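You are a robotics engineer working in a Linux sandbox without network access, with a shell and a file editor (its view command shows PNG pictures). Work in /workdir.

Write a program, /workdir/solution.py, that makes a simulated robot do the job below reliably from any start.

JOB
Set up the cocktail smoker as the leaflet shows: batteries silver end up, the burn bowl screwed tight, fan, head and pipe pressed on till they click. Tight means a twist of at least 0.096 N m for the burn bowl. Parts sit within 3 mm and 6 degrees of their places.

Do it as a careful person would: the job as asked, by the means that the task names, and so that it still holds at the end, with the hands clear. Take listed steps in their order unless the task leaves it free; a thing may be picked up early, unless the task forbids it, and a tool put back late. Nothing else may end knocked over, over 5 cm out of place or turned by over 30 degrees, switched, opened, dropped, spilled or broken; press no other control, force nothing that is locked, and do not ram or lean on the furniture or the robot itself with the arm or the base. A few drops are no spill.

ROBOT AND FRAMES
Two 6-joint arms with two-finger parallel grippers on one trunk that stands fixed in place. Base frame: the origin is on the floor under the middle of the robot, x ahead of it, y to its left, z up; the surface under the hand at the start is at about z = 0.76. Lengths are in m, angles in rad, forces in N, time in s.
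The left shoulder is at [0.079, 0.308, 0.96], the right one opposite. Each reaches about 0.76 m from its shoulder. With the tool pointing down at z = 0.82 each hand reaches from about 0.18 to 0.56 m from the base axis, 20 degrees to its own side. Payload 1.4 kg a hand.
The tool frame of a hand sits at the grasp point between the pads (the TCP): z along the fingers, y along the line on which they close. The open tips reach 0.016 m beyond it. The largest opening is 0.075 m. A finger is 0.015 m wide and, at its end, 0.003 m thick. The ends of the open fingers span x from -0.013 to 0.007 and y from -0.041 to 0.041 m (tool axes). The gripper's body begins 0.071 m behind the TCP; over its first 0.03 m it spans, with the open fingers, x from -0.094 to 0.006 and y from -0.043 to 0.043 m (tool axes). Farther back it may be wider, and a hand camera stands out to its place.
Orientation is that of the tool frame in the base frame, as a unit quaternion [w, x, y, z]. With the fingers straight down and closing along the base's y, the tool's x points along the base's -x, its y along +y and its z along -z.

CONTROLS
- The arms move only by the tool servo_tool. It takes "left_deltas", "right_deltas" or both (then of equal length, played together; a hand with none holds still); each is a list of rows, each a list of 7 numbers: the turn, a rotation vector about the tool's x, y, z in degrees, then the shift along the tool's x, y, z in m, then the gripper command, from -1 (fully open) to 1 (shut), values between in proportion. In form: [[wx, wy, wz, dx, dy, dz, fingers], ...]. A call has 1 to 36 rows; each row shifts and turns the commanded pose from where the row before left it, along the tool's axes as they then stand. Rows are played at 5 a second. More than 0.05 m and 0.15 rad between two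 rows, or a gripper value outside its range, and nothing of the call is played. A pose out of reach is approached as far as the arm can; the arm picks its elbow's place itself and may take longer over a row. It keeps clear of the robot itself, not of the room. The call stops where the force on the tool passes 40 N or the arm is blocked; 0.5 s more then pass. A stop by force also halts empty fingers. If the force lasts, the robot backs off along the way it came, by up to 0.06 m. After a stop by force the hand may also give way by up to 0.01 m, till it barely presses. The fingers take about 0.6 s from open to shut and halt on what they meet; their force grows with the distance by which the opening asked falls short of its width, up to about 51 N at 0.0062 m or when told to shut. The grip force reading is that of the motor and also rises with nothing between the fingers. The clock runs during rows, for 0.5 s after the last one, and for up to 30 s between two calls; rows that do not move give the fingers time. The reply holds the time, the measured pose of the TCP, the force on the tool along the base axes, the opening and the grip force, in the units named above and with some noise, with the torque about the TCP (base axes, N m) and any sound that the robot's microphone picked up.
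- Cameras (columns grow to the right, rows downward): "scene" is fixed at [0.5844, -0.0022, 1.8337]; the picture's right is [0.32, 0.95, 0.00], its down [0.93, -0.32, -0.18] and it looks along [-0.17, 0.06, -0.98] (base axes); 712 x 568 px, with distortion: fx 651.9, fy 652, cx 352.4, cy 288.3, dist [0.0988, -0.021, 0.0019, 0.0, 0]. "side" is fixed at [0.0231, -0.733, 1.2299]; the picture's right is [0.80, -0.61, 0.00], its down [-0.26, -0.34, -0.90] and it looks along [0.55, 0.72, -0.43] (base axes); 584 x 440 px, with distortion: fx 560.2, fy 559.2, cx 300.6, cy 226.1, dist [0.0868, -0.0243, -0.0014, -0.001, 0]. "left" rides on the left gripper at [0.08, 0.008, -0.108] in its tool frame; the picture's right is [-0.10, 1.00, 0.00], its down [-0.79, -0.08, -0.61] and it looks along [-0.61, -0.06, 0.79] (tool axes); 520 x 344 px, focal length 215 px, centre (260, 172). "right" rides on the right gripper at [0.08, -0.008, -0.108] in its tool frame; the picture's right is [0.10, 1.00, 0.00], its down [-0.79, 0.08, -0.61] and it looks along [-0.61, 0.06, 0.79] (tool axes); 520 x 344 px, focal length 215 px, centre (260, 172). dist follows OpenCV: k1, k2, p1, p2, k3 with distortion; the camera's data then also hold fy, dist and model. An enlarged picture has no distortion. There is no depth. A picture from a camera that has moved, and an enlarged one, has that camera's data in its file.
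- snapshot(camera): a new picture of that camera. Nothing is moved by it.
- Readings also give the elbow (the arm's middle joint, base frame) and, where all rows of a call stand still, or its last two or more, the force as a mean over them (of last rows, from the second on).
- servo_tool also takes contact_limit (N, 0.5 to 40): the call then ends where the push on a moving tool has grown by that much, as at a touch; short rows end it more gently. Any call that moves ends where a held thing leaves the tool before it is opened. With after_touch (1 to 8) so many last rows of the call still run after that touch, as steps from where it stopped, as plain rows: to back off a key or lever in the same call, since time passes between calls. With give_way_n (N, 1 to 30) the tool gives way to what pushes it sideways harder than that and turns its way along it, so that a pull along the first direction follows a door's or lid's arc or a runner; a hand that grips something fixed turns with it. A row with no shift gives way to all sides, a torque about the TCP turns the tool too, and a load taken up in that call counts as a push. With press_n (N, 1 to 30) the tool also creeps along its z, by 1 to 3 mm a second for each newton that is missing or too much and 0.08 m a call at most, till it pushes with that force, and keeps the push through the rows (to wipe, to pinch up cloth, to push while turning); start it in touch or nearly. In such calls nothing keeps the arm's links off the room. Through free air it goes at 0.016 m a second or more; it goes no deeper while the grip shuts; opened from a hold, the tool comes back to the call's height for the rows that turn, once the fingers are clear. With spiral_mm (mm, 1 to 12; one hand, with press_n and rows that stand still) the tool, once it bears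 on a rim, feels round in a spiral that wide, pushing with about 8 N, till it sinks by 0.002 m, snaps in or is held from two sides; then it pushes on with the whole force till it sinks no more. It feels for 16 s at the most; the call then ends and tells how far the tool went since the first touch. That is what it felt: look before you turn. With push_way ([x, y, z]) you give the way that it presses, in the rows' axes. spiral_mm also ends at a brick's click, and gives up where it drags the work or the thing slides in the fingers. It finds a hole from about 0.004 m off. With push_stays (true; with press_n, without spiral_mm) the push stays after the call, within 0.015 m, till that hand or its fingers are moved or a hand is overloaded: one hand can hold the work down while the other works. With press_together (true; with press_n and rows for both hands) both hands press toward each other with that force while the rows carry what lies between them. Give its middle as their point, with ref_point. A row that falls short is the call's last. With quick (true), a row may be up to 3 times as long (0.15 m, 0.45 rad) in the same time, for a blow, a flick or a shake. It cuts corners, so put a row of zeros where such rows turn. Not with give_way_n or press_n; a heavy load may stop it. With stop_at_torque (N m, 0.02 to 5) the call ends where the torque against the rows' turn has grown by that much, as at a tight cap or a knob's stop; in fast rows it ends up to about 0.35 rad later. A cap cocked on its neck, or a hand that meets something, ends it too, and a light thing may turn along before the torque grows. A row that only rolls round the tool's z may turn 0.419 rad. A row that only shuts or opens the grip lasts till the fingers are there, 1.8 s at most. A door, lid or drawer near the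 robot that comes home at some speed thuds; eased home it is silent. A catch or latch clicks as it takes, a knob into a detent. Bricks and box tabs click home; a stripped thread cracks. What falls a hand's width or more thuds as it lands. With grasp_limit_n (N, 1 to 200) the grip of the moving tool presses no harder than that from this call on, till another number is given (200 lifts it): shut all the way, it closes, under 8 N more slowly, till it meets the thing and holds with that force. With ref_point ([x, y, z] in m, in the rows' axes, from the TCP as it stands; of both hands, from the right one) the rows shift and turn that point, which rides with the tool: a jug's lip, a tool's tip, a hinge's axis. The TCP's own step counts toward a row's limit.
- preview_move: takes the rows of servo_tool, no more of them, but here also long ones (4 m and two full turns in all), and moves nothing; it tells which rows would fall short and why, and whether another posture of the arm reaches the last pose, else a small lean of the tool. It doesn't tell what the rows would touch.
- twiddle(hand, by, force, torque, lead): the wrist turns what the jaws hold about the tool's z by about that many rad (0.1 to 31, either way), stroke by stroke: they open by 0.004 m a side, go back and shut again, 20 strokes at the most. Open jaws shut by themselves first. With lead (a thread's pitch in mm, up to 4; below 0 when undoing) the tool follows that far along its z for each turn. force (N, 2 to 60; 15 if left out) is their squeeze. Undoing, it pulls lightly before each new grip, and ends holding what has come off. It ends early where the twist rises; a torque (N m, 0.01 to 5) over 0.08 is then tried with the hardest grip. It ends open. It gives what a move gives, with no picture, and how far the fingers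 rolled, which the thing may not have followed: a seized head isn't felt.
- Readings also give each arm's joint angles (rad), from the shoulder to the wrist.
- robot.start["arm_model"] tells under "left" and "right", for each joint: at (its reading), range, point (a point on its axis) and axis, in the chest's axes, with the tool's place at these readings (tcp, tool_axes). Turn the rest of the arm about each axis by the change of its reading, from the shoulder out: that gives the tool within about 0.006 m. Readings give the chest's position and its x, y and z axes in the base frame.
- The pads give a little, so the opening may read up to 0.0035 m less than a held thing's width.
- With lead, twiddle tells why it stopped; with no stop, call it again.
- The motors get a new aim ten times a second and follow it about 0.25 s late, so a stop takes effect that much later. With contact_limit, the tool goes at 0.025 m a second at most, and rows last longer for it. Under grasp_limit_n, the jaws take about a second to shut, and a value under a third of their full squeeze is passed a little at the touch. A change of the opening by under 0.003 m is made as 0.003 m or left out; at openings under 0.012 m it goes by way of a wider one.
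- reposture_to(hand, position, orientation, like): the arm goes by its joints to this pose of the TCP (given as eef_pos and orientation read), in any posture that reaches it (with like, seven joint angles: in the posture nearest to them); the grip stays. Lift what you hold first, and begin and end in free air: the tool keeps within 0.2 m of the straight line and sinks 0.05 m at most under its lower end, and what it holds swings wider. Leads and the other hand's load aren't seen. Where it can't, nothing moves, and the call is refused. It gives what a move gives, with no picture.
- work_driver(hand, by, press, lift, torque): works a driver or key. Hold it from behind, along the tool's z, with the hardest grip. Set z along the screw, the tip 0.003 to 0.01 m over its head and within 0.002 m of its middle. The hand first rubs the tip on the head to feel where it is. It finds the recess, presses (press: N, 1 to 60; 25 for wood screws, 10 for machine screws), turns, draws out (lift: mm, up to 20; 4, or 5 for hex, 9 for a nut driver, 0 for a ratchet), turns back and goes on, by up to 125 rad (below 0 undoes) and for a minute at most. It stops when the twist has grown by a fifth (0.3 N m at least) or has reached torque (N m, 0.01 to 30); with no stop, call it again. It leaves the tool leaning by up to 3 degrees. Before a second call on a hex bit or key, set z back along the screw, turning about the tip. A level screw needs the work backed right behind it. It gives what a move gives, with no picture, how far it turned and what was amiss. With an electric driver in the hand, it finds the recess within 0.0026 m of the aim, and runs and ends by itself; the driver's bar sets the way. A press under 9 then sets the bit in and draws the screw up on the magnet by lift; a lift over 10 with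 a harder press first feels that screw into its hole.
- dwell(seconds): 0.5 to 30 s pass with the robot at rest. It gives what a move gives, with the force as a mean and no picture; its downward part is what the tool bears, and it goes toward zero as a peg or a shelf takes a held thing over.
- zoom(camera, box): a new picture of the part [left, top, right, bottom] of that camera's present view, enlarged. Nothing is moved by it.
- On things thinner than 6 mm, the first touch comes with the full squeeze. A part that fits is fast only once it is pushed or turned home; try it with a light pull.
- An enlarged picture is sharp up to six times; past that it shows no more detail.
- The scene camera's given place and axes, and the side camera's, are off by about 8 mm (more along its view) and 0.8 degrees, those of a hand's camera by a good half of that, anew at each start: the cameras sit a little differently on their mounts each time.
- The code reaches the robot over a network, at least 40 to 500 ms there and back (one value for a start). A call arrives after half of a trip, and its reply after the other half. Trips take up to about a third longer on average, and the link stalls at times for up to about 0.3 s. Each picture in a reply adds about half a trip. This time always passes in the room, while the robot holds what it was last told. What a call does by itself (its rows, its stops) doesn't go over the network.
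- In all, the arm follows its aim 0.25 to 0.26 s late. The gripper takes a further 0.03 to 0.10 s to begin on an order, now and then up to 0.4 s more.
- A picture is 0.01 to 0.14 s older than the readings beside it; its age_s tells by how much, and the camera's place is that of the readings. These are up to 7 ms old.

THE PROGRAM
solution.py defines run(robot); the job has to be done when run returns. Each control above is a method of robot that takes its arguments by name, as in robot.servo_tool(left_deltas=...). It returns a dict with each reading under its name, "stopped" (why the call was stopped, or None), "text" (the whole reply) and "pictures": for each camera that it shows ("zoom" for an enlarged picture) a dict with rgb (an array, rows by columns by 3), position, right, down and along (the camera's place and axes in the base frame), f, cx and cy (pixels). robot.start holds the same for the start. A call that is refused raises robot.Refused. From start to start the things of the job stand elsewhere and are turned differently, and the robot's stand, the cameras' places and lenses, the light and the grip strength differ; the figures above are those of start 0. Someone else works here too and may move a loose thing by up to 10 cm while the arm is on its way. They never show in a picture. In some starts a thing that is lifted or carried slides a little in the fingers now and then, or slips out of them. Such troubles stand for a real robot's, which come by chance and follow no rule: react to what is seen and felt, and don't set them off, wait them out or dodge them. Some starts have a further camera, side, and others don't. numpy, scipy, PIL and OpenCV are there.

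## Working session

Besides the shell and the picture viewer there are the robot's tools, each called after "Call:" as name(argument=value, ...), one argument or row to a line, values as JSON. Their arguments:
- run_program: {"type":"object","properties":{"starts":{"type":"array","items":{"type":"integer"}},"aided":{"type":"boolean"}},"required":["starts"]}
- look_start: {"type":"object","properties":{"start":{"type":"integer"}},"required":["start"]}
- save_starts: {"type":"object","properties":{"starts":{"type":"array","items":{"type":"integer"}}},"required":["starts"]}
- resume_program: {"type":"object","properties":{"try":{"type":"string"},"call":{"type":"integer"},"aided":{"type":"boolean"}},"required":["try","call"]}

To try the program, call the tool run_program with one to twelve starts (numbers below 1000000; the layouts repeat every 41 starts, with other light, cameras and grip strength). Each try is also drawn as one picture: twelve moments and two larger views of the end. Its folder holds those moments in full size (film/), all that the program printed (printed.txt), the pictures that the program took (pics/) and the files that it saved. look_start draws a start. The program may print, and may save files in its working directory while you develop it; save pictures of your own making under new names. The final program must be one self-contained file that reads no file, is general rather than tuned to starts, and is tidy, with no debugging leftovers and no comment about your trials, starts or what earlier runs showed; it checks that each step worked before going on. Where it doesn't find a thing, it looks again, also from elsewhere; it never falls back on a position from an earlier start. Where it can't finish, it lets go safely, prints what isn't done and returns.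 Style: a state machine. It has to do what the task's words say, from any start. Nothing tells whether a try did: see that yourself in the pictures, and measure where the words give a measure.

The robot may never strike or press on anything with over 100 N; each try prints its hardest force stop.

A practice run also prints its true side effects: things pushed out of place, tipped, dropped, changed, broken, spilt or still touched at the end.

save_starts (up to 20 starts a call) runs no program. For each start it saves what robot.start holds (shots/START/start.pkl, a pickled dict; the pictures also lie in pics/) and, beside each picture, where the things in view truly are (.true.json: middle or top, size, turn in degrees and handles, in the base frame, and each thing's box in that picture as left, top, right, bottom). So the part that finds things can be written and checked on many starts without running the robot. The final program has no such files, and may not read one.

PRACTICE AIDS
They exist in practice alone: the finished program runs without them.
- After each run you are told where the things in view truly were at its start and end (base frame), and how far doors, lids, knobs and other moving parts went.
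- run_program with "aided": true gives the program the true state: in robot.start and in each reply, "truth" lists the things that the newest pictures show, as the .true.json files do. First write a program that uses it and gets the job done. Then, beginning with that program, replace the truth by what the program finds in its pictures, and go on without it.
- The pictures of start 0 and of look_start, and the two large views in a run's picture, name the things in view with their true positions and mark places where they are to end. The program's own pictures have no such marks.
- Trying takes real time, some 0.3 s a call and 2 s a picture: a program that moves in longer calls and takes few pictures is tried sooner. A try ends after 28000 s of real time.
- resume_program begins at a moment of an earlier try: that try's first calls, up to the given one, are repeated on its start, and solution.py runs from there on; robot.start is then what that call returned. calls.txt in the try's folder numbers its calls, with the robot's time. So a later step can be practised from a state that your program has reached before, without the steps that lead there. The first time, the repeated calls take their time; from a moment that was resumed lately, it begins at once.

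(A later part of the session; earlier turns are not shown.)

```bash
cd /workdir && grep -n "call 61[0-9]\|call 62[0-9]" runs/035_start13/log.txt | head; awk '/call 613/,/call 760/' runs/035_start13/log.txt | cut -c1-330 | head -120
```

```text
344:== approach ['pipe'] t 865.5 real 1846 call 613
349:== grasp ['pipe'] t 882.4 real 1871 call 618
352:== hand_over ['pipe'] t 898.3 real 1892 call 625
354:== back_off ['pipe'] t 921.0 real 1925 call 629
== approach ['pipe'] t 865.5 real 1846 call 613
  plan ('right', '13.5', '(24 33)', '(-1 40)') ('relay', array([19.  , -3.21, 81.83]), '(16 67)')
  locate stand 0.83 146 moved [0.4 0.3 -0.3 deg | -4.3 3.8 -5.2 mm] 1
  locate pipe 0.85 104 moved [-0.0 0.2 -0.1 deg | -5.2 4.3 -4.4 mm] 1
  locate pipe 0.84 129 moved [0.1 0.1 0.3 deg | -0.2 -2.2 -3.9 mm] 1
== grasp ['pipe'] t 882.4 real 1871 call 618
  settle True [ 0.77 -0.35  1.19]
  grip (0, 60) 9.0 50.2
== hand_over ['pipe'] t 898.3 real 1892 call 625
   !! left None ['left hand out of reach, approached as far as the arm can: row 25 (row 25: the arm would meet the other arm; short by 0.011 m and 0.052 rad)']
== back_off ['pipe'] t 921.0 real 1925 call 629
== find ['pipe'] t 925.1 real 1930 call 631
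== hand_over ['pipe'] t 938.7 real 1958 call 642
   !! left None ['left hand out of reach, approached as far as the arm can: row 26 (row 26: the arm would meet the other arm; short by 0.021 m and 0.122 rad)']
== back_off ['pipe'] t 955.3 real 1985 call 644
== put_down ['pipe'] t 959.4 real 1994 call 646
  grip (19.9,) 19.9 0.1
== approach ['pipe'] t 981.5 real 2041 call 652
  plan ('left', '11.5', '(-30 40)', '(-1 50)') ('relay', array([35.  , -3.83, 81.21]), '(75 69)')
  locate pipe 0.84 170 moved [0.4 -0.6 1.2 deg | 18.2 -5.5 6.5 mm] 1
  locate pipe 0.84 170 moved [0.4 -0.6 1.2 deg | 18.1 -5.4 6.5 mm] 1
  locate pipe 0.73 129 moved [0.1 -0.6 0.3 deg | -3.3 2.3 -0.2 mm] 1
== grasp ['pipe'] t 999.7 real 2069 call 658
  settle True [-0.65  0.03 -1.22]
  grip (0, 60) 8.8 49.9
== hand_over ['pipe'] t 1012.6 real 2088 call 664
  locate pipe 0.88 160 moved [2.0 1.2 0.0 deg | -12.0 6.1 -0.2 mm] 1
  locate pipe 0.83 147 moved [-0.5 -0.2 -0.1 deg | -0.4 0.0 -0.4 mm] 1
  settle True [ 0.26 -0.56 -0.98]
  grip (0, 60) 8.9 49.9
  grip (23.9,) 23.6 0.1
== carry ['pipe'] t 1045.3 real 2157 call 676
== align ['pipe'] t 1055.2 real 2181 call 678
  set board [537.92  51.12 762.42] -91.8
  locate pipe 0.70 247 moved [-1.1 -0.8 0.9 deg | -0.1 -5.4 -1.3 mm] goal [-1.5 -0.4 1.6 deg | 1.2 -5.0 37.6 mm] 2
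  settle True [-0.54  0.37  1.03]
  locate pipe 0.67 231 moved [0.3 0.1 -0.1 deg | 1.0 1.0 1.4 mm] goal [0.3 0.1 0.2 deg | 0.6 0.4 24.9 mm] 2
== insert ['pipe'] t 1073.7 real 2235 call 697
    play [0.8 0.5 -0.1 deg | -1.2 1.8 13.5 mm] F [-1.58 -2.24  2.7 ] M [0.03, 0.07, 0.04] w 8.9
  locate pipe 0.67 201 moved [0.1 0.0 -0.1 deg | 0.0 0.4 0.8 mm] goal [0.9 0.6 -0.2 deg | -1.2 2.2 14.3 mm] 2
    play [1.2 0.8 -0.4 deg | -1.9 3.5 27.0 mm] F [ 1.3 -0.2 -1.4] M [0.04, -0.07, 0.03] w 8.9
== align ['pipe'] t 1081.7 real 2264 call 707
  set board [537.41  51.19 763.03] -91.9
  locate pipe 0.69 223 moved [-0.3 -0.1 0.1 deg | -0.5 -1.6 -1.4 mm] goal [0.8 0.7 -0.2 deg | -2.4 2.4 25.6 mm] 2
  settle True [0.01 0.64 1.13]
  locate pipe 0.68 230 moved [-0.2 0.1 -0.1 deg | 0.4 0.5 1.0 mm] goal [-0.1 0.5 -0.1 deg | -0.2 0.5 24.6 mm] 2
== insert ['pipe'] t 1086.6 real 2284 call 718
    play [0.6 0.7 -0.4 deg | -1.6 2.3 13.0 mm] F [-0.07  1.17  3.42] M [0.04, 0.11, 0.04] w 8.9
  locate pipe 0.69 212 moved [-0.2 0.2 -0.3 deg | -0.2 -0.2 1.2 mm] goal [0.4 0.9 -0.7 deg | -1.8 2.1 14.2 mm] 2
    play [0.9 0.6 -0.6 deg | -2.2 2.8 24.7 mm] F [-0.2  0.  -1.4] M [0.04, 0.02, 0.05] w 8.9
== align ['pipe'] t 1094.6 real 2315 call 728
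  set board [537.36  51.02 763.01] -91.8
  locate pipe 0.69 221 moved [-0.6 -0.1 0.0 deg | -0.3 -1.4 -0.9 mm] goal [0.4 0.6 -0.7 deg | -2.6 1.4 23.8 mm] 2
  settle True [ 0.28 -0.02 -1.3 ]
  locate pipe 0.67 229 moved [0.1 0.1 -0.2 deg | 0.5 0.6 0.9 mm] goal [0.1 -0.0 -0.1 deg | 0.5 0.4 22.1 mm] 2
  settle True [-0.04  0.26 -0.31]
  locate pipe 0.68 229 moved [0.0 -0.1 0.1 deg | -0.1 0.0 0.1 mm] goal [-0.0 -0.0 0.2 deg | -0.4 -0.5 22.3 mm] 2
== insert ['pipe'] t 1112.4 real 2355 call 748
    play [0.5 0.4 -0.1 deg | -2.2 0.5 13.1 mm] F [-1.95 -2.31  2.02] M [0.05, 0.01, 0.04] w 8.9
  locate pipe 0.68 216 moved [0.1 0.6 -0.1 deg | -0.2 0.4 1.0 mm] goal [0.5 1.0 -0.2 deg | -2.4 0.9 14.2 mm] 2
    play [0.8 0.7 -0.5 deg | -2.8 1.6 28.3 mm] F [ 0.3 -1.1 -2.2] M [-0.01, -0.01, 0.01] w 8.9
== align ['pipe'] t 1119.9 real 2381 call 758
  set board [537.22  51.52 763.05] -91.9
  locate pipe 0.70 222 moved [-0.2 0.0 0.1 deg | -0.4 -0.8 -1.1 mm] goal [0.6 0.7 -0.3 deg | -2.8 1.0 27.2 mm] 2
  settle True [-0.17  0.34 -0.3 ]
  locate pipe 0.68 223 moved [-0.1 0.2 -0.1 deg | -0.3 0.1 1.2 mm] goal [0.0 0.0 -0.1 deg | -0.1 0.7 23.4 mm] 2
== insert ['pipe'] t 1124.9 real 2398 call 769
    play [0.8 0.5 -0.5 deg | -1.7 2.4 13.7 mm] F [-0.76 -0.69  3.  ] M [-0.03, 0.05, 0.01] w 8.9
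  locate pipe 0.71 205 moved [-0.0 0.2 -0.2 deg | 0.2 0.2 0.6 mm] goal [0.8 0.8 -0.7 deg | -1.5 2.6 14.2 mm] 2
    play [0.8 0.6 -0.7 deg | -1.7 2.1 26.3 mm] F [ 0.6 -0.1 -1. ] M [0.0, -0.01, 0.02] w 8.9
== align ['pipe'] t 1132.7 real 2420 call 779
  set board [537.22  51.56 762.9 ] -91.9
  locate pipe 0.70 220 moved [-0.3 -0.2 0.2 deg | 0.1 -0.7 -1.2 mm] goal [0.5 0.4 -0.5 deg | -1.6 1.4 25.1 mm] 2
  settle True [0.22 0.47 0.58]
  locate pipe 0.70 222 moved [0.2 0.2 -0.1 deg | 0.3 0.7 1.0 mm] goal [0.2 0.2 -0.2 deg | -1.1 0.7 24.1 mm] 2
  settle True [-0.04  0.75  0.61]
  locate pipe 0.68 221 moved [-0.1 -0.0 -0.0 deg | -0.1 -0.1 0.0 mm] goal [0.0 0.0 0.1 deg | -1.8 -0.4 23.1 mm] 2
== insert ['pipe'] t 1141.8 real 2448 call 796
    play [0.4 0.5 -0.2 deg | -2.6 0.9 13.5 mm] F [0.45 1.21 3.58] M [0.04, 0.12, 0.06] w 8.9
  locate pipe 0.69 207 moved [-0.1 0.3 -0.2 deg | -0.1 0.0 0.8 mm] goal [0.4 0.8 -0.3 deg | -2.6 0.9 14.3 mm] 2
    play [0.6 0.7 -0.5 deg | -2.3 1.2 27.1 mm] F [ 0.8 -0.5 -1.3] M [0.04, -0.06, 0.0] w 8.9
== align ['pipe'] t 1149.8 real 2474 call 806
  set board [536.89  51.46 762.99] -91.8
  locate pipe 0.70 221 moved [0.0 -0.2 0.2 deg | -0.0 -0.8 -1.1 mm] goal [0.6 0.5 -0.4 deg | -2.5 0.7 26.0 mm] 2
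  settle True [ 0.41 -0.47  0.22]
  locate pipe 0.67 227 moved [-0.1 0.1 -0.1 deg | 0.2 0.3 0.8 mm] goal [-0.1 0.2 -0.2 deg | 1.5 0.2 23.5 mm] 2
  settle True [-0.32  0.5   1.03]
  locate pipe 0.68 229 moved [-0.1 0.2 0.0 deg | -0.2 0.0 0.4 mm] goal [-0.1 0.3 0.1 deg | 0.2 -0.8 23.9 mm] 2
== insert ['pipe'] t 1161.9 real 2513 call 824
    play [0.6 0.9 -0.3 deg | -2.4 0.4 12.9 mm] F [-1.83 -2.12  2.66] M [0.08, 0.06, 0.04] w 8.9
  locate pipe 0.70 207 moved [0.3 0.1 -0.1 deg | 0.5 0.5 1.2 mm] goal [0.8 1.0 -0.4 deg | -1.9 0.8 14.0 mm] 2
    play [0.8 0.9 -0.4 deg | -2.3 0.4 24.4 mm] F [-0.1 -0.1 -1.3] M [0.0, -0.03, -0.02] w 8.9
== align ['pipe'] t 1169.9 real 2542 call 834
  set board [537.02  51.01 762.93] -91.8
  locate pipe 0.68 226 moved [-0.1 -0.1 0.0 deg | 0.2 -0.5 -1.1 mm] goal [0.7 0.8 -0.4 deg | -2.5 -0.2 23.3 mm] 2
  settle True [-0.19 -0.42  0.87]
  locate pipe 0.64 225 moved [0.7 -0.1 0.1 deg | 0.4 0.9 1.4 mm] goal [0.9 0.1 -0.2 deg | 0.5 1.7 24.8 mm] 2
  settle True [-0.19 -0.4  -1.44]
  locate pipe 0.67 227 moved [-0.6 -0.0 -0.1 deg | 0.0 -0.3 -0.2 mm] goal [-0.8 -0.1 0.0 deg | 0.2 0.5 20.9 mm] 2
== insert ['pipe'] t 1181.9 real 2580 call 852
    play [0.3 0.1 -0.3 deg | -2.3 3.0 13.7 mm] F [-0.97 -0.28  3.74] M [0.06, 0.05, 0.02] w 8.9
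  locate pipe 0.70 206 moved [-0.5 0.5 -0.0 deg | -0.4 -1.1 0.9 mm] goal [-0.2 0.5 -0.3 deg | -2.7 2.0 14.6 mm] 2
    play [0.5 -0.1 -0.3 deg | -1.6 2.5 24.2 mm] F [-0.1  0.2 -1.4] M [-0.01, -0.02, -0.01] w 8.9
== align ['pipe'] t 1189.5 real 2609 call 862
  set board [537.2   51.22 763.29] -91.8
  locate pipe 0.68 222 moved [-0.9 0.2 0.1 deg | -0.7 -1.5 -1.4 mm] goal [-0.4 0.1 -0.2 deg | -2.1 0.8 22.8 mm] 2
  settle True [-0.34 -0.25  0.63]
  locate pipe 0.67 225 moved [0.1 0.0 0.0 deg | 0.4 0.6 1.5 mm] goal [0.1 0.1 -0.0 deg | 0.2 -0.6 24.6 mm] 2
== insert ['pipe'] t 1194.5 real 2629 call 873
    play [0.8 0.5 -0.1 deg | -2.7 1.1 13.5 mm] F [-0.33  0.14  4.08] M [0.04, 0.07, 0.02] w 8.9
  locate pipe 0.69 206 moved [-0.0 0.2 -0.1 deg | 0.0 -0.1 0.8 mm] goal [0.8 0.8 -0.3 deg | -2.7 1.1 14.3 mm] 2
    play [1.0 0.7 -0.3 deg | -4.5 2.4 27.8 mm] F [ 0.7 -0.3 -1.9] M [0.0, -0.04, 0.02] w 8.9
== align ['pipe'] t 1202.3 real 2660 call 883
  set board [537.19  51.34 762.79] -91.8
  locate pipe 0.69 215 moved [-0.0 -0.1 0.0 deg | -0.4 -0.9 -1.0 mm] goal [1.0 0.6 -0.3 deg | -4.7 1.5 26.7 mm] 2
  settle True [-0.16 -0.11 -0.44]
  locate pipe 0.68 222 moved [-0.1 0.0 0.2 deg | -2.1 -1.4 0.9 mm] goal [-0.0 0.1 0.0 deg | -1.1 -1.2 22.9 mm] 2
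  settle True [ 0.39 -0.02 -0.22]
  locate pipe 0.69 222 moved [-0.0 0.1 0.0 deg | -0.1 0.1 0.3 mm] goal [0.1 0.3 0.0 deg | 0.9 0.9 22.6 mm] 2
== insert ['pipe'] t 1224.3 real 2707 call 905
```

```bash
cd /workdir && awk '$1>=360 && $1<=470' runs/035_start17/trace.txt | cut -c1-250; awk '/call 319/,/call 470/' runs/035_start17/log.txt | grep '!!\|grip\|==' | cut -c1-200 | head -120
```

```text
365 insert right 10 part [-0.3 -0.4 130.2 deg | -0.5 -0.2 3.6 mm] lag [ 5. 21.  6. 14. -6.  1.] way [ 1  1  1 -1 -1  1] sag [  1.  -7. -13.  11.  -1.  -5.] F [0.3, 0.0, 4.4] M [-0.04, 0.04, 0.01] w 25.8
366 thread right 19 part [-0.7 -0.5 78.7 deg | 3.0 -1.0 3.8 mm] lag [  7.  22. -20.  23. -10.   9.] way [ 1  1 -1  1  1  1] sag [  1.  -7. -13.  11.  -1.  -5.] F [-3.0, -3.6, -0.4] M [-0.01, -0.02, 0.04] w 25.8
375 screw right 3 part  lag [  3. -12.   7.   5.  -3.  -9.] way [0 0 0 0 0 0] sag [ -2. -12. -11.  25.  -2.  -9.] F [-2.9, -1.4, -0.3] M [0.0, -0.04, 0.02] w 36.7
376 recentre right 3 part  lag [  3. -10.  -5.  17.  -3.  -8.] way [0 0 0 0 0 0] sag [ -2. -12. -11.  25.  -2.  -9.] F [2.5, 2.5, 0.5] M [-0.05, -0.04, 0.0] w 44.9
377 recentre right 6 part  lag [  1.  13. -20.  23.  -2.  -7.] way [ 0  1 -1  1  0  0] sag [ -2. -12. -11.  25.  -2.  -9.] F [-2.9, -1.8, -1.0] M [0.01, -0.01, -0.06] w 44.9
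378 recentre right 19 part  lag [ -2.  20. -19.  16.  -6.  -9.] way [-1  1 -1 -1 -1 -1] sag [ -2. -12. -11.  25.  -2.  -9.] F [-2.1, -0.7, 0.1] M [-0.02, 0.04, -0.02] w 44.9
382 recentre right 8 part  lag [ -2.  18. -13.  17.  -7.  -6.] way [-1  1  1 -1 -1 -1] sag [ -2. -12. -11.  25.  -2.  -9.] F [-0.4, -0.1, 0.4] M [-0.01, 0.0, -0.02] w 44.9
383 screw right 3 part  lag [ -3.  18. -14.  17.  -8.  -7.] way [-1  1  1 -1 -1 -1] sag [ -2. -12. -11.  25.  -2.  -9.] F [0.4, -0.6, 0.0] M [-0.01, -0.01, 0.0] w 36.7
384 screw right 11 part  lag [ -2.  27. -36.  35. -10. -15.] way [-1  1 -1  1 -1 -1] sag [ -2. -12. -11.  25.  -2.  -9.] F [-3.6, -0.6, -0.8] M [0.01, 0.02, -0.07] w 36.7
385 screw right 3 part  lag [ -1.  20. -23.  14.   1.  -9.] way [-1  1 -1  1 -1 -1] sag [ -2. -12. -11.  25.  -2.  -9.] F [2.5, 1.0, 3.0] M [0.0, 0.04, 0.01] w 26.0
386 screw right 20 part  lag [  1.  23. -23.  13.   6.  10.] way [ 1  1 -1  1  1  1] sag [ -2. -12. -11.  25.  -2.  -9.] F [-3.5, -1.9, -0.2] M [-0.06, 0.04, 0.06] w 25.6
387 screw right 3 part  lag [ 0. 11. -7.  7.  4.  8.] way [ 1  1 -1  1  1  1] sag [ -2. -12. -11.  25.  -2.  -9.] F [-3.1, -2.0, -0.8] M [0.0, 0.03, 0.03] w 36.6
388 screw right 17 part  lag [ -2.  26. -36.  33. -12.  -9.] way [-1  1 -1  1 -1 -1] sag [ -2. -12. -11.  25.  -2.  -9.] F [-4.2, -1.3, -0.3] M [-0.02, -0.01, -0.01] w 36.6
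389 screw right 3 part  lag [ -1.  13. -12.   7.  -2.  -9.] way [-1  1 -1  1 -1 -1] sag [ -2. -12. -11.  25.  -2.  -9.] F [-4.5, -2.3, -0.6] M [0.03, -0.04, 0.06] w 26.1
390 screw right 20 part  lag [ -1.  20. -18.  10.   9.  10.] way [ 1  1 -1  1  1  1] sag [ -2. -12. -11.  25.  -2.  -9.] F [2.4, 2.0, 2.1] M [-0.13, 0.15, 0.07] w 25.6
391 screw right 3 part  lag [  1.  16. -16.  14.   6.   7.] way [ 1  1 -1  1  1  1] sag [ -2. -12. -11.  25.  -2.  -9.] F [0.6, -0.6, 0.7] M [-0.02, 0.09, 0.05] w 36.6
392 screw right 17 part  lag [ -2.  25. -34.  35. -10. -15.] way [-1  1 -1  1 -1 -1] sag [ -2. -12. -11.  25.  -2.  -9.] F [-3.7, -0.1, -0.8] M [-0.02, -0.03, -0.03] w 36.6
393 screw right 3 part  lag [ -2.  14. -20.  17.  -3. -14.] way [-1  1 -1  1 -1 -1] sag [ -2. -12. -11.  25.  -2.  -9.] F [-4.6, -1.4, -0.8] M [0.05, -0.03, -0.02] w 26.1
394 screw right 20 part  lag [  3.  19. -23.  17.  10.  12.] way [ 1  1 -1  1  1  1] sag [ -2. -12. -11.  25.  -2.  -9.] F [-3.7, -0.7, 0.2] M [-0.08, 0.01, 0.05] w 25.6
395 screw right 3 part  lag [  4.  20. -26.  20.   9.  11.] way [ 1  1 -1  1  1  1] sag [ -2. -12. -11.  25.  -2.  -9.] F [-3.3, -2.0, -0.8] M [0.04, 0.04, 0.03] w 36.6
396 screw right 17 part  lag [  1.  26. -34.  32.  -5.  -9.] way [-1  1 -1  1 -1 -1] sag [ -2. -12. -11.  25.  -2.  -9.] F [-8.0, -1.9, -1.2] M [0.01, -0.04, -0.04] w 36.6
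397 screw right 3 part  lag [  0.  17. -17.  10.   3.  -8.] way [-1  1 -1  1 -1 -1] sag [ -2. -12. -11.  25.  -2.  -9.] F [-3.5, -0.3, 0.1] M [0.03, 0.04, 0.03] w 26.0
398 screw right 20 part  lag [ 4. 15. -9.  5. 14. 10.] way [ 1  1 -1  1  1  1] sag [ -2. -12. -11.  25.  -2.  -9.] F [-3.7, -1.0, 0.7] M [-0.05, 0.0, 0.02] w 25.6
399 screw right 3 part  lag [ 3.  8.  1.  0. 10.  3.] way [ 1  1 -1  1  1  1] sag [ -2. -12. -11.  25.  -2.  -9.] F [-2.9, -2.6, -1.0] M [0.04, 0.05, 0.05] w 36.6
400 screw right 17 part  lag [ -0.  25. -31.  28.  -9.  -6.] way [-1  1 -1  1 -1 -1] sag [ -2. -12. -11.  25.  -2.  -9.] F [-6.5, -2.5, -1.1] M [0.01, 0.02, -0.02] w 36.6
401 screw right 3 part  lag [  2.  23. -31.  20.   2.  -9.] way [-1  1 -1  1 -1 -1] sag [ -2. -12. -11.  25.  -2.  -9.] F [-2.4, -0.3, -0.2] M [0.01, -0.08, 0.03] w 26.0
402 screw right 20 part  lag [  3.  21. -22.  16.  12.  12.] way [ 1  1 -1  1  1  1] sag [ -2. -12. -11.  25.  -2.  -9.] F [-3.7, -1.4, 0.2] M [0.02, -0.04, 0.05] w 25.5
403 screw right 3 part  lag [  4.  22. -24.  18.  10.   9.] way [ 1  1 -1  1  1  1] sag [ -2. -12. -11.  25.  -2.  -9.] F [-2.6, -1.4, -0.6] M [0.02, 0.03, 0.04] w 36.4
404 screw right 17 part  lag [ -1.  15. -17.  24.  -9. -12.] way [-1  1 -1  1 -1 -1] sag [ -2. -12. -11.  25.  -2.  -9.] F [-3.2, -0.3, -0.2] M [-0.03, -0.03, 0.01] w 36.4
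405 screw right 3 part  lag [  0.   4.  -4.   7.   5. -12.] way [-1  1 -1  1 -1 -1] sag [ -2. -12. -11.  25.  -2.  -9.] F [0.3, 0.4, 0.5] M [0.0, 0.09, -0.01] w 26.0
406 screw right 20 part  lag [  1.  21. -32.  26.   5.  12.] way [ 1  1 -1  1  1  1] sag [ -2. -12. -11.  25.  -2.  -9.] F [-3.1, -1.7, -1.5] M [-0.06, 0.06, 0.04] w 25.6
407 screw right 3 part  lag [  1.  18. -22.  18.   1.   5.] way [ 1  1 -1  1  1  1] sag [ -2. -12. -11.  25.  -2.  -9.] F [-1.6, -2.3, -0.3] M [0.03, 0.0, 0.01] w 36.6
408 screw right 17 part  lag [ -2.  29. -44.  40. -11. -14.] way [-1  1 -1  1 -1 -1] sag [ -2. -12. -11.  25.  -2.  -9.] F [-5.9, -1.8, -1.7] M [0.02, -0.04, -0.03] w 36.6
409 screw right 3 part  lag [ -2.  14. -20.  16.   0. -10.] way [-1  1 -1  1 -1 -1] sag [ -2. -12. -11.  25.  -2.  -9.] F [-1.8, 0.4, -0.1] M [0.04, 0.07, 0.01] w 26.0
410 screw right 20 part  lag [ 4.  9. -3. -0. 12.  5.] way [ 1  1 -1  1  1  1] sag [ -2. -12. -11.  25.  -2.  -9.] F [-3.9, -2.4, 0.1] M [0.02, -0.05, 0.04] w 25.5
411 screw right 3 part  lag [ 4.  7. -5. 12. 12.  5.] way [ 1  1 -1  1  1  1] sag [ -2. -12. -11.  25.  -2.  -9.] F [0.9, 0.1, 0.5] M [-0.01, 0.04, 0.02] w 36.4
412 screw right 17 part  lag [  1.  22. -28.  30.  -6. -15.] way [-1  1 -1  1 -1 -1] sag [ -2. -12. -11.  25.  -2.  -9.] F [-4.5, -0.2, -0.1] M [-0.01, -0.01, -0.04] w 36.4
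413 screw right 3 part  lag [  0.  18. -18.  11.   1. -11.] way [-1  1 -1  1 -1 -1] sag [ -2. -12. -11.  25.  -2.  -9.] F [2.4, 0.9, 3.5] M [-0.01, 0.13, -0.01] w 26.0
414 screw right 20 part  lag [  28.  114. -197.  209.  148.  364.] way [0 0 0 0 0 0] sag [ -2. -12. -11.  25.  -2.  -9.] F [0.6, 0.2, 1.1] M [0.02, 0.01, -0.02] w 25.5
415 tighten right 3 part  lag [-0.  1. -2.  1. -0. -0.] way [0 0 0 0 0 0] sag [ -2. -12. -11.  25.  -2.  -9.] F [0.1, -0.8, 0.3] M [0.0, 0.0, -0.02] w 36.4
416 tighten right 10 part  lag [ -4.  13. -16.  14.  -2. -14.] way [-1  1 -1  1 -1 -1] sag [ -2. -12. -11.  25.  -2.  -9.] F [-2.5, -0.3, -0.3] M [0.03, 0.0, -0.05] w 36.4
417 tighten right 3 part  lag [ -3.  12. -14.  16.  -1.  -9.] way [-1  1 -1  1 -1 -1] sag [ -2. -12. -11.  25.  -2.  -9.] F [-1.4, 0.8, -0.8] M [0.02, -0.06, -0.02] w 26.4
418 tighten right 10 part  lag [ 29.  18. -23.  23. 145. 238.] way [0 0 0 0 0 0] sag [ -2. -12. -11.  25.  -2.  -9.] F [-1.4, -0.7, -2.1] M [0.07, 0.04, -0.14] w 25.3
419 tighten right 3 part  lag [-0. -0.  1. -1. -1. -2.] way [0 0 0 0 0 0] sag [ -2. -12. -11.  25.  -2.  -9.] F [-0.3, -0.8, 0.1] M [0.0, -0.03, 0.0] w 37.4
420 tighten right 6 part  lag [-2.  8. -0. -0.  2. -1.] way [-1  1 -1  1 -1 -1] sag [ -2. -12. -11.  25.  -2.  -9.] F [-3.7, -0.2, -0.1] M [0.02, -0.01, 0.02] w 37.4
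421 tighten right 3 part  lag [-2.  9.  2. -3.  2. -2.] way [-1  1 -1  1 -1 -1] sag [ -2. -12. -11.  25.  -2.  -9.] F [-2.9, -1.6, -0.5] M [0.01, 0.02, 0.0] w 26.4
422 tighten right 10 part  lag [ 27.  16.  -8.   6. 135. 227.] way [0 0 0 0 0 0] sag [ -2. -12. -11.  25.  -2.  -9.] F [-1.2, -0.9, -1.5] M [0.04, 0.04, -0.12] w 25.3
423 tighten right 3 part  lag [ 0. -0.  0. -0.  0.  0.] way [0 0 0 0 0 0] sag [ -2. -12. -11.  25.  -2.  -9.] F [0.2, 0.3, -0.5] M [0.0, 0.0, -0.01] w 37.4
424 recentre right 3 part  lag [ 2. -1.  2. -1.  1.  2.] way [0 0 0 0 0 0] sag [ -2. -12. -11.  25.  -2.  -9.] F [-0.4, -0.6, 0.4] M [0.02, -0.04, 0.0] w 45.3
425 recentre right 6 part  lag [  0. -17.  -2.  -4.   7.   8.] way [ 0 -1 -1  1  0  0] sag [ -2. -12. -11.  25.  -2.  -9.] F [-0.5, 0.2, -0.3] M [0.04, 0.0, -0.03] w 45.3
426 recentre right 4 part  lag [  5.  -2.  28. -27.  11.  16.] way [ 1  1  1 -1  1  1] sag [ -2. -12. -11.  25.  -2.  -9.] F [-1.2, -1.2, 0.0] M [-0.02, 0.02, 0.0] w 45.3
430 recentre right 7 part  lag [  1.   4.  21. -19.   6.  16.] way [ 1  1  1 -1  1  1] sag [ -2. -12. -11.  25.  -2.  -9.] F [0.3, 0.3, 1.3] M [0.0, 0.0, 0.04] w 45.3
431 screw right 3 part  lag [ -0.   3.  20. -17.   3.  12.] way [ 1  1  1 -1  1  1] sag [ -2. -12. -11.  25.  -2.  -9.] F [-0.2, -0.1, 0.7] M [-0.03, 0.01, 0.05] w 37.4
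432 screw right 10 part  lag [ -2.  18. -17.   7.  -2.   5.] way [-1  1 -1  1 -1 -1] sag [ -2. -12. -11.  25.  -2.  -9.] F [-2.7, 0.0, 0.6] M [0.04, -0.01, -0.07] w 37.4
433 screw right 3 part  lag [-1.  5. 10. -8. -3. 11.] way [-1  1 -1  1 -1 -1] sag [ -2. -12. -11.  25.  -2.  -9.] F [1.4, -0.2, 2.2] M [0.0, -0.05, 0.01] w 26.6
434 screw right 20 part  lag [ 148.   69. -110.  114.  757. 1534.] way [0 0 0 0 0 0] sag [ -2. -12. -11.  25.  -2.  -9.] F [-3.0, 0.0, -2.6] M [0.03, 0.06, -0.06] w 25.5
435 tighten right 3 part  lag [ 0.  2.  2. -2.  4. -3.] way [0 0 0 0 0 0] sag [ -2. -12. -11.  25.  -2.  -9.] F [-2.5, -1.6, -0.4] M [-0.04, -0.03, -0.01] w 36.4
436 recentre right 3 part  lag [-0. -1.  8. -8.  4.  2.] way [0 0 0 0 0 0] sag [ -2. -12. -11.  25.  -2.  -9.] F [-2.4, -1.1, -0.2] M [-0.01, -0.01, -0.03] w 44.5
437 recentre right 6 part  lag [  1.  10. -12.   9.   6.   3.] way [ 0  1 -1  1  0  0] sag [ -2. -12. -11.  25.  -2.  -9.] F [-2.5, -0.6, -1.0] M [-0.01, -0.04, -0.04] w 44.5
438 recentre right 14 part  lag [  4. -18.  17. -15.  16.  15.] way [ 1 -1  1 -1  1  1] sag [ -2. -12. -11.  25.  -2.  -9.] F [2.3, 0.1, 0.4] M [-0.01, 0.03, 0.03] w 44.5
442 recentre right 8 part  lag [ 2. 15.  3. -4. 14. 10.] way [ 1  1  1 -1  1  1] sag [ -2. -12. -11.  25.  -2.  -9.] F [0.5, 0.7, 0.6] M [0.01, 0.02, 0.03] w 44.5
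443 screw right 3 part  lag [ 2. 13. -3.  4. 11.  7.] way [ 1  1  1 -1  1  1] sag [ -2. -12. -11.  25.  -2.  -9.] F [0.2, -0.3, 1.1] M [0.0, 0.0, 0.05] w 36.4
444 screw right 10 part  lag [-2.  5.  7. -5.  5. -1.] way [-1  1 -1  1 -1 -1] sag [ -2. -12. -11.  25.  -2.  -9.] F [-4.8, -0.7, -0.8] M [-0.03, -0.01, -0.02] w 36.4
445 screw right 3 part  lag [-2. -6. 13. -8.  6.  5.] way [-1  1 -1  1 -1 -1] sag [ -2. -12. -11.  25.  -2.  -9.] F [0.2, 0.4, 0.5] M [-0.04, -0.03, -0.02] w 26.7
446 screw right 20 part  lag [ 146.   65. -117.  124.  753. 1506.] way [0 0 0 0 0 0] sag [ -2. -12. -11.  25.  -2.  -9.] F [-4.3, -1.5, -1.8] M [0.04, 0.05, 0.04] w 25.6
447 tighten right 3 part  lag [ 1.  1. -1.  1.  1.  1.] way [0 0 0 0 0 0] sag [ -2. -12. -11.  25.  -2.  -9.] F [-2.3, -0.2, -1.0] M [0.01, -0.02, 0.02] w 36.6
448 tighten right 6 part  lag [  2. -16.  15. -11.   8.   5.] way [ 1 -1  1 -1  1  1] sag [ -2. -12. -11.  25.  -2.  -9.] F [3.3, 1.7, 0.1] M [0.03, -0.01, 0.03] w 36.6
449 tighten right 3 part  lag [  2. -17.  17. -12.   5.   1.] way [ 1 -1  1 -1  1  1] sag [ -2. -12. -11.  25.  -2.  -9.] F [2.4, 0.1, 0.6] M [0.0, -0.01, 0.02] w 26.4
450 tighten right 10 part  lag [ 21.  16.  -9.   7.  97. 183.] way [0 0 0 0 0 0] sag [ -2. -12. -11.  25.  -2.  -9.] F [-1.0, -0.2, -0.1] M [0.02, 0.01, -0.09] w 25.3
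451 tighten right 3 part  lag [ 2. -1.  3. -4.  6.  0.] way [0 0 0 0 0 0] sag [ -2. -12. -11.  25.  -2.  -9.] F [-1.7, -0.3, 0.1] M [0.01, -0.02, -0.03] w 37.4
452 recentre right 3 part  lag [ 0.  0. -0. -2.  2. -1.] way [0 0 0 0 0 0] sag [ -2. -12. -11.  25.  -2.  -9.] F [-2.6, -0.7, -1.2] M [0.03, -0.02, 0.02] w 45.4
453 recentre right 6 part  lag [ -2. -10. -16.   8.   1.  -6.] way [ 0 -1 -1  1  0  0] sag [ -2. -12. -11.  25.  -2.  -9.] F [0.7, -0.7, -1.5] M [-0.02, -0.02, 0.0] w 45.4
454 recentre right 4 part  lag [ -2.   9.   3. -12.   2. -10.] way [-1  1  1 -1 -1 -1] sag [ -2. -12. -11.  25.  -2.  -9.] F [-2.3, 0.4, -1.4] M [-0.02, 0.04, -0.05] w 45.4
458 recentre right 7 part  lag [  6.  11.   9. -12.  11.  -2.] way [ 1  1  1 -1  1 -1] sag [ -2. -12. -11.  25.  -2.  -9.] F [-0.4, -1.0, -0.1] M [0.0, -0.02, 0.02] w 45.4
459 screw right 3 part  lag [ 5. 12.  3. -5. 10. -3.] way [ 1  1  1 -1  1 -1] sag [ -2. -12. -11.  25.  -2.  -9.] F [-0.9, -1.3, 0.6] M [-0.03, 0.07, -0.01] w 37.4
460 screw right 10 part  lag [ -2.  16. -15.   9.   1.  -7.] way [-1  1 -1  1 -1 -1] sag [ -2. -12. -11.  25.  -2.  -9.] F [-3.3, -1.0, -1.1] M [0.0, -0.02, -0.06] w 37.4
461 screw right 3 part  lag [-1. 10. -3. -3.  5. -1.] way [-1  1 -1  1 -1 -1] sag [ -2. -12. -11.  25.  -2.  -9.] F [2.2, 0.7, 3.2] M [0.04, -0.02, 0.02] w 26.6
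462 screw right 20 part  lag [ 144.   74. -123.  124.  751. 1494.] way [0 0 0 0 0 0] sag [ -2. -12. -11.  25.  -2.  -9.] F [-3.8, -1.9, -1.6] M [0.0, 0.07, 0.03] w 25.6
463 tighten right 3 part  lag [ 1. -1.  3. -3. -0. -2.] way [0 0 0 0 0 0] sag [ -2. -12. -11.  25.  -2.  -9.] F [-2.4, -1.5, -0.3] M [-0.03, -0.05, 0.01] w 36.6
464 recentre right 3 part  lag [ 0. -0.  3. -3.  0.  0.] way [0 0 0 0 0 0] sag [ -2. -12. -11.  25.  -2.  -9.] F [-0.4, 0.0, -0.9] M [-0.01, -0.02, 0.02] w 44.5
465 recentre right 6 part  lag [  1.  -3.  27. -20.  11.  -2.] way [ 0  1 -1  1  0  0] sag [ -2. -12. -11.  25.  -2.  -9.] F [-3.8, -1.2, -1.2] M [0.0, -0.05, -0.06] w 44.5
466 recentre right 14 part  lag [  5. -20.  12. -10.  17.   5.] way [ 1 -1  1 -1  1  1] sag [ -2. -12. -11.  25.  -2.  -9.] F [3.0, -0.8, 0.2] M [-0.01, 0.03, 0.04] w 44.5
470 recentre right 8 part  lag [  4.   8.  24. -25.  17.  -1.] way [ 1  1  1 -1  1  1] sag [ -2. -12. -11.  25.  -2.  -9.] F [-0.6, 0.2, -0.1] M [-0.01, 0.02, 0.01] w 44.5
== approach ['bowl'] t 472.7 real 808 call 319
== grasp ['bowl'] t 484.9 real 825 call 323
  grip (0, 35) 25.8 35.5
== carry ['bowl'] t 496.5 real 845 call 328
== align ['bowl'] t 503.8 real 866 call 329
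== insert ['bowl'] t 546.2 real 997 call 364
== thread ['bowl'] t 551.1 real 1008 call 365
== screw ['bowl'] t 555.7 real 1047 call 374
  grip (36.9,) 36.7 0.1
== recentre ['bowl'] t 560.5 real 1051 call 375
  grip (44.9,) 44.9 0.0
== screw ['bowl'] t 572.0 real 1070 call 382
  grip (36.9,) 36.7 0.1
  grip (0, 18) 26.0 17.3
== screw ['bowl'] t 585.5 real 1112 call 386
  grip (36.9,) 36.6 0.0
  grip (0, 18) 26.1 17.3
== screw ['bowl'] t 602.1 real 1162 call 390
  grip (36.9,) 36.6 0.0
  grip (0, 18) 26.1 17.1
== screw ['bowl'] t 617.5 real 1208 call 394
  grip (36.9,) 36.6 0.0
  grip (0, 18) 26.0 17.0
== screw ['bowl'] t 633.4 real 1256 call 398
  grip (36.9,) 36.6 0.1
  grip (0, 18) 26.0 16.8
== screw ['bowl'] t 649.2 real 1307 call 402
  grip (36.9,) 36.4 0.1
  grip (0, 18) 26.0 18.1
== screw ['bowl'] t 665.4 real 1362 call 406
  grip (36.9,) 36.6 0.0
  grip (0, 18) 26.0 16.9
== screw ['bowl'] t 680.1 real 1409 call 410
  grip (36.9,) 36.4 0.0
  grip (0, 18) 26.0 16.5
   !! right stopped in row 16 (right hand): the torque grew by the amount asked; the commanded pose is now the measured one ['stopped in row 16 (right hand): the torque grew by the amount asked; the c
== tighten ['bowl'] t 692.4 real 1445 call 414
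  grip (36.9,) 36.4 0.0
  grip (0, 26) 26.4 23.0
   !! right stopped in row 7 (right hand): the torque grew by the amount asked; the commanded pose is now the measured one ['stopped in row 7 (right hand): the torque grew by the amount asked; the com
== tighten ['bowl'] t 701.0 real 1468 call 418
  grip (36.9,) 37.4 0.0
  grip (0, 26) 26.4 23.2
   !! right stopped in row 7 (right hand): the torque grew by the amount asked; the commanded pose is now the measured one ['stopped in row 7 (right hand): the torque grew by the amount asked; the com
== tighten ['bowl'] t 709.2 real 1489 call 422
  grip (36.9,) 37.4 0.0
== recentre ['bowl'] t 710.8 real 1492 call 423
  grip (44.9,) 45.3 0.1
== screw ['bowl'] t 719.0 real 1504 call 430
  grip (36.9,) 37.4 0.0
  grip (0, 18) 26.6 16.9
   !! right stopped in row 5 (right hand): the torque grew by the amount asked; the commanded pose is now the measured one ['stopped in row 5 (right hand): the torque grew by the amount asked; the com
== tighten ['bowl'] t 727.6 real 1522 call 434
  grip (36.9,) 36.4 0.1
== recentre ['bowl'] t 728.9 real 1525 call 435
  grip (44.9,) 44.5 0.0
== screw ['bowl'] t 739.6 real 1541 call 442
  grip (36.9,) 36.4 0.0
  grip (0, 18) 26.7 13.1
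   !! right stopped in row 6 (right hand): the torque grew by the amount asked; the commanded pose is now the measured one ['stopped in row 6 (right hand): the torque grew by the amount asked; the com
== tighten ['bowl'] t 748.0 real 1557 call 446
  grip (36.9,) 36.6 0.0
  grip (0, 26) 26.4 23.1
   !! right stopped in row 8 (right hand): the torque grew by the amount asked; the commanded pose is now the measured one ['stopped in row 8 (right hand): the torque grew by the amount asked; the com
== tighten ['bowl'] t 756.0 real 1572 call 450
  grip (36.9,) 37.4 0.1
== recentre ['bowl'] t 757.6 real 1574 call 451
  grip (44.9,) 45.4 0.0
== screw ['bowl'] t 766.0 real 1584 call 458
  grip (36.9,) 37.4 0.1
  grip (0, 18) 26.6 17.5
   !! right stopped in row 6 (right hand): the torque grew by the amount asked; the commanded pose is now the measured one ['stopped in row 6 (right hand): the torque grew by the amount asked; the com
== tighten ['bowl'] t 774.6 real 1603 call 462
  grip (36.9,) 36.6 0.1
== recentre ['bowl'] t 776.2 real 1606 call 463
  grip (44.9,) 44.5 0.0
== screw ['bowl'] t 786.8 real 1622 call 470
```

```bash
cd /workdir && ls runs/035_start17 | head -50; sed -n 372,378p runs/035_start17/calls.txt | cut -c1-400; awk '$1>=319 && $1<=366' runs/035_start17/trace.txt | cut -c1-250; cat tools/sag.py
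```

```text
calls.txt
ck_0.pkl
ck_126.pkl
ck_132.pkl
ck_141.pkl
ck_152.pkl
ck_177.pkl
ck_186.pkl
ck_195.pkl
ck_206.pkl
ck_239.pkl
ck_247.pkl
ck_256.pkl
ck_270.pkl
ck_302.pkl
ck_310.pkl
ck_319.pkl
ck_328.pkl
ck_518.pkl
ck_64.pkl
ck_83.pkl
ck_95.pkl
film
film.png
log.txt
pics
printed.txt
solution.py
trace.txt
views.pkl
372 558.1 s zoom
373 558.5 s zoom
374 558.9 s zoom
375 560.5 s servo_tool
376 561.9 s servo_tool
377 563.8 s servo_tool
378 568.4 s servo_tool
320 approach right 18 part  lag [ -5.  12. -14.  21.  -7. -13.] way [-1  1  1 -1 -1 -1] sag [ -2. -12. -10.  24.  -3.  -8.] F [-0.8, -0.5, 0.6] M [0.01, 0.01, -0.02] w 45.0
322 approach right 5 part  lag [ 4.  3.  1.  7.  2. -7.] way [ 1  1  1 -1  1  1] sag [ -2. -12. -10.  24.  -3.  -8.] F [1.4, -0.7, 0.9] M [0.02, 0.06, 0.02] w 45.0
324 grasp right 6 part  lag [ 7. -1. -4. 19.  9. -3.] way [ 1  1  1 -1  1  1] sag [ -2. -12. -10.  24.  -3.  -8.] F [0.0, -0.8, 1.6] M [0.02, -0.01, 0.02] w 45.0
325 grasp right 11 part  lag [ 2.  2. -8. 24.  5. -5.] way [ 1  1  1 -1  1  1] sag [ -2. -12. -10.  24.  -3.  -8.] F [-1.0, -0.2, 1.0] M [0.01, -0.02, 0.03] w 45.0
326 grasp right 5 part  lag [ -1.  -2.  -3.  13.   2. -16.] way [ 1  1  1 -1  1 -1] sag [ -2. -12. -11.  25.  -2.  -9.] F [-1.0, 0.0, 1.1] M [0.0, 0.05, 0.01] w 45.0
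327 grasp right 3 part  lag [  1.  -3.  -4.  15.   3. -11.] way [ 1  1  1 -1  1 -1] sag [ -2. -12. -11.  25.  -2.  -9.] F [0.0, 0.4, 0.5] M [0.02, 0.04, 0.01] w 25.8
328 grasp right 8 part [-0.2 -0.2 92.2 deg | 309.7 -147.3 -74.2 mm] lag [ -2. -14. -21.  20.  -0. -13.] way [ 1 -1 -1  1  1 -1] sag [ -2. -12. -11.  25.  -2.  -9.] F [0.1, -0.4, -2.0] M [-0.03, -0.05, 0.02] w 25.8
329 carry right 24 part [-0.5 0.3 129.6 deg | 5.2 -2.5 34.0 mm] lag [  9.  16. -26.  16.   2.  -4.] way [ 1  1 -1  1  1  1] sag [ -2. -12. -11.  25.  -2.  -9.] F [-3.3, -2.3, -2.4] M [0.01, -0.02, 0.01] w 25.8
338 align right 6 part [-0.9 0.7 130.0 deg | 2.2 -3.3 17.2 mm] lag [ 4.  2.  7. -7. -8. -4.] way [ 1  1  1 -1 -1  1] sag [ -2. -12. -11.  25.  -2.  -9.] F [0.2, -0.4, -0.4] M [-0.01, 0.02, 0.0] w 25.6
339 align right 11 part [-0.7 0.3 129.9 deg | 3.1 -3.2 15.1 mm] lag [  4.  10. -17.  15. -11.  -2.] way [ 1  1  1 -1 -1  1] sag [ -2. -12. -11.  25.  -2.  -9.] F [0.3, 0.8, 0.6] M [-0.03, -0.01, 0.0] w 25.6
340 align right 11 part [0.4 0.0 130.1 deg | 0.0 0.8 18.6 mm] lag [  6.  11. -10.  11.  -6.  -1.] way [ 1  1  1 -1 -1  1] sag [ -1.  -5. -22.  20.  -5.  -7.] F [-0.4, -0.6, -1.0] M [-0.02, 0.01, -0.03] w 25.8
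341 align right 11 part [0.2 0.1 129.9 deg | 1.0 0.8 17.4 mm] lag [ 8. 10. -8. 10. -6. -1.] way [ 1  1  1 -1 -1  1] sag [ -0.  -4. -20.  18.  -3.  -6.] F [-1.0, 0.2, -0.2] M [-0.04, -0.05, 0.06] w 25.8
342 align right 11 part [-0.1 0.2 130.2 deg | 0.3 -0.8 15.6 mm] lag [  7.  11. -12.  10.  -4.   1.] way [ 1  1  1 -1 -1  1] sag [  1.  -4. -18.  16.  -2.  -6.] F [-1.2, -0.3, -1.1] M [-0.05, 0.02, 0.01] w 25.8
343 align right 11 part [-0.3 0.3 129.9 deg | 1.3 -1.2 14.6 mm] lag [  7.  11. -15.   9.  -7.  -2.] way [ 1  1  1 -1 -1  1] sag [  1.  -4. -18.  16.  -1.  -5.] F [-1.4, -1.4, -0.5] M [-0.02, 0.0, -0.01] w 25.6
349 align right 11 part [0.4 -0.1 130.1 deg | -1.4 0.9 18.0 mm] lag [ 6. 12. -9. 11. -4. -2.] way [ 1  1  1 -1 -1  1] sag [  2.  -4. -20.  14.  -1.  -6.] F [1.2, -0.6, 0.2] M [-0.02, 0.01, 0.02] w 25.6
350 align right 11 part [-0.2 -0.3 130.1 deg | 0.7 1.2 16.2 mm] lag [ 7.  9. -6.  8. -9.  3.] way [ 1  1  1 -1 -1  1] sag [  1.  -3. -18.  14.  -0.  -6.] F [-0.3, -0.8, 0.7] M [0.0, 0.0, 0.01] w 25.6
351 align right 11 part [-0.4 0.1 130.0 deg | 0.4 -0.8 14.3 mm] lag [  5.   7.  -9.   6. -10.   0.] way [ 1  1  1 -1 -1  1] sag [  2.  -4. -16.  14.  -1.  -4.] F [0.3, 0.7, 0.3] M [0.01, 0.02, -0.02] w 25.6
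352 align right 11 part [0.2 -0.2 129.9 deg | -0.3 0.9 16.7 mm] lag [ 6.  9. -7. 10. -9. -1.] way [ 1  1  1 -1 -1  1] sag [  1.  -5. -16.  13.  -2.  -4.] F [0.4, -0.4, -0.8] M [-0.04, 0.0, 0.01] w 25.8
353 align right 11 part [-0.2 0.4 130.1 deg | -0.8 -1.1 13.9 mm] lag [ 5.  4. -5.  4. -5. -2.] way [ 1  1  1 -1 -1  1] sag [  1.  -5. -15.  13.  -3.  -5.] F [-2.3, -1.7, -0.3] M [-0.03, -0.04, 0.0] w 25.6
359 align right 11 part [0.1 -0.1 130.0 deg | 0.1 0.6 16.0 mm] lag [ 7.  7. -6.  8. -6.  1.] way [ 1  1  1 -1 -1  1] sag [  1.  -7. -14.  11.  -2.  -5.] F [-0.6, 0.4, -0.6] M [-0.04, 0.03, 0.02] w 25.8
365 insert right 10 part [-0.3 -0.4 130.2 deg | -0.5 -0.2 3.6 mm] lag [ 5. 21.  6. 14. -6.  1.] way [ 1  1  1 -1 -1  1] sag [  1.  -7. -13.  11.  -1.  -5.] F [0.3, 0.0, 4.4] M [-0.04, 0.04, 0.01] w 25.8
366 thread right 19 part [-0.7 -0.5 78.7 deg | 3.0 -1.0 3.8 mm] lag [  7.  22. -20.  23. -10.   9.] way [ 1  1 -1  1  1  1] sag [  1.  -7. -13.  11.  -1.  -5.] F [-3.0, -3.6, -0.4] M [-0.01, -0.02, 0.04] w 25.8
import sys,re,numpy as np,glob
F=np.array([5.0, 14.0, 6.5, 4.0, 5.5, 4.5])
d=glob.glob('/workdir/runs/'+sys.argv[1]+'*')[0]
for l in open(d+'/trace.txt'):
    if l.split()[2]!=sys.argv[2] or not int(sys.argv[3])<=int(l.split()[0])<=int(sys.argv[4]): continue
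    l=re.sub(r'part \[[^]]*\]','',l)
    a=[np.array(x.replace(',',' ').split(),float) for x in re.findall(r'\[([^]]*)\]',l)]
    print(' '.join(l.split()[:4]),'implied',(a[0]-a[1]*F).round().astype(int),'sag',a[2].astype(int),'F',a[3],l.split()[-1])
```

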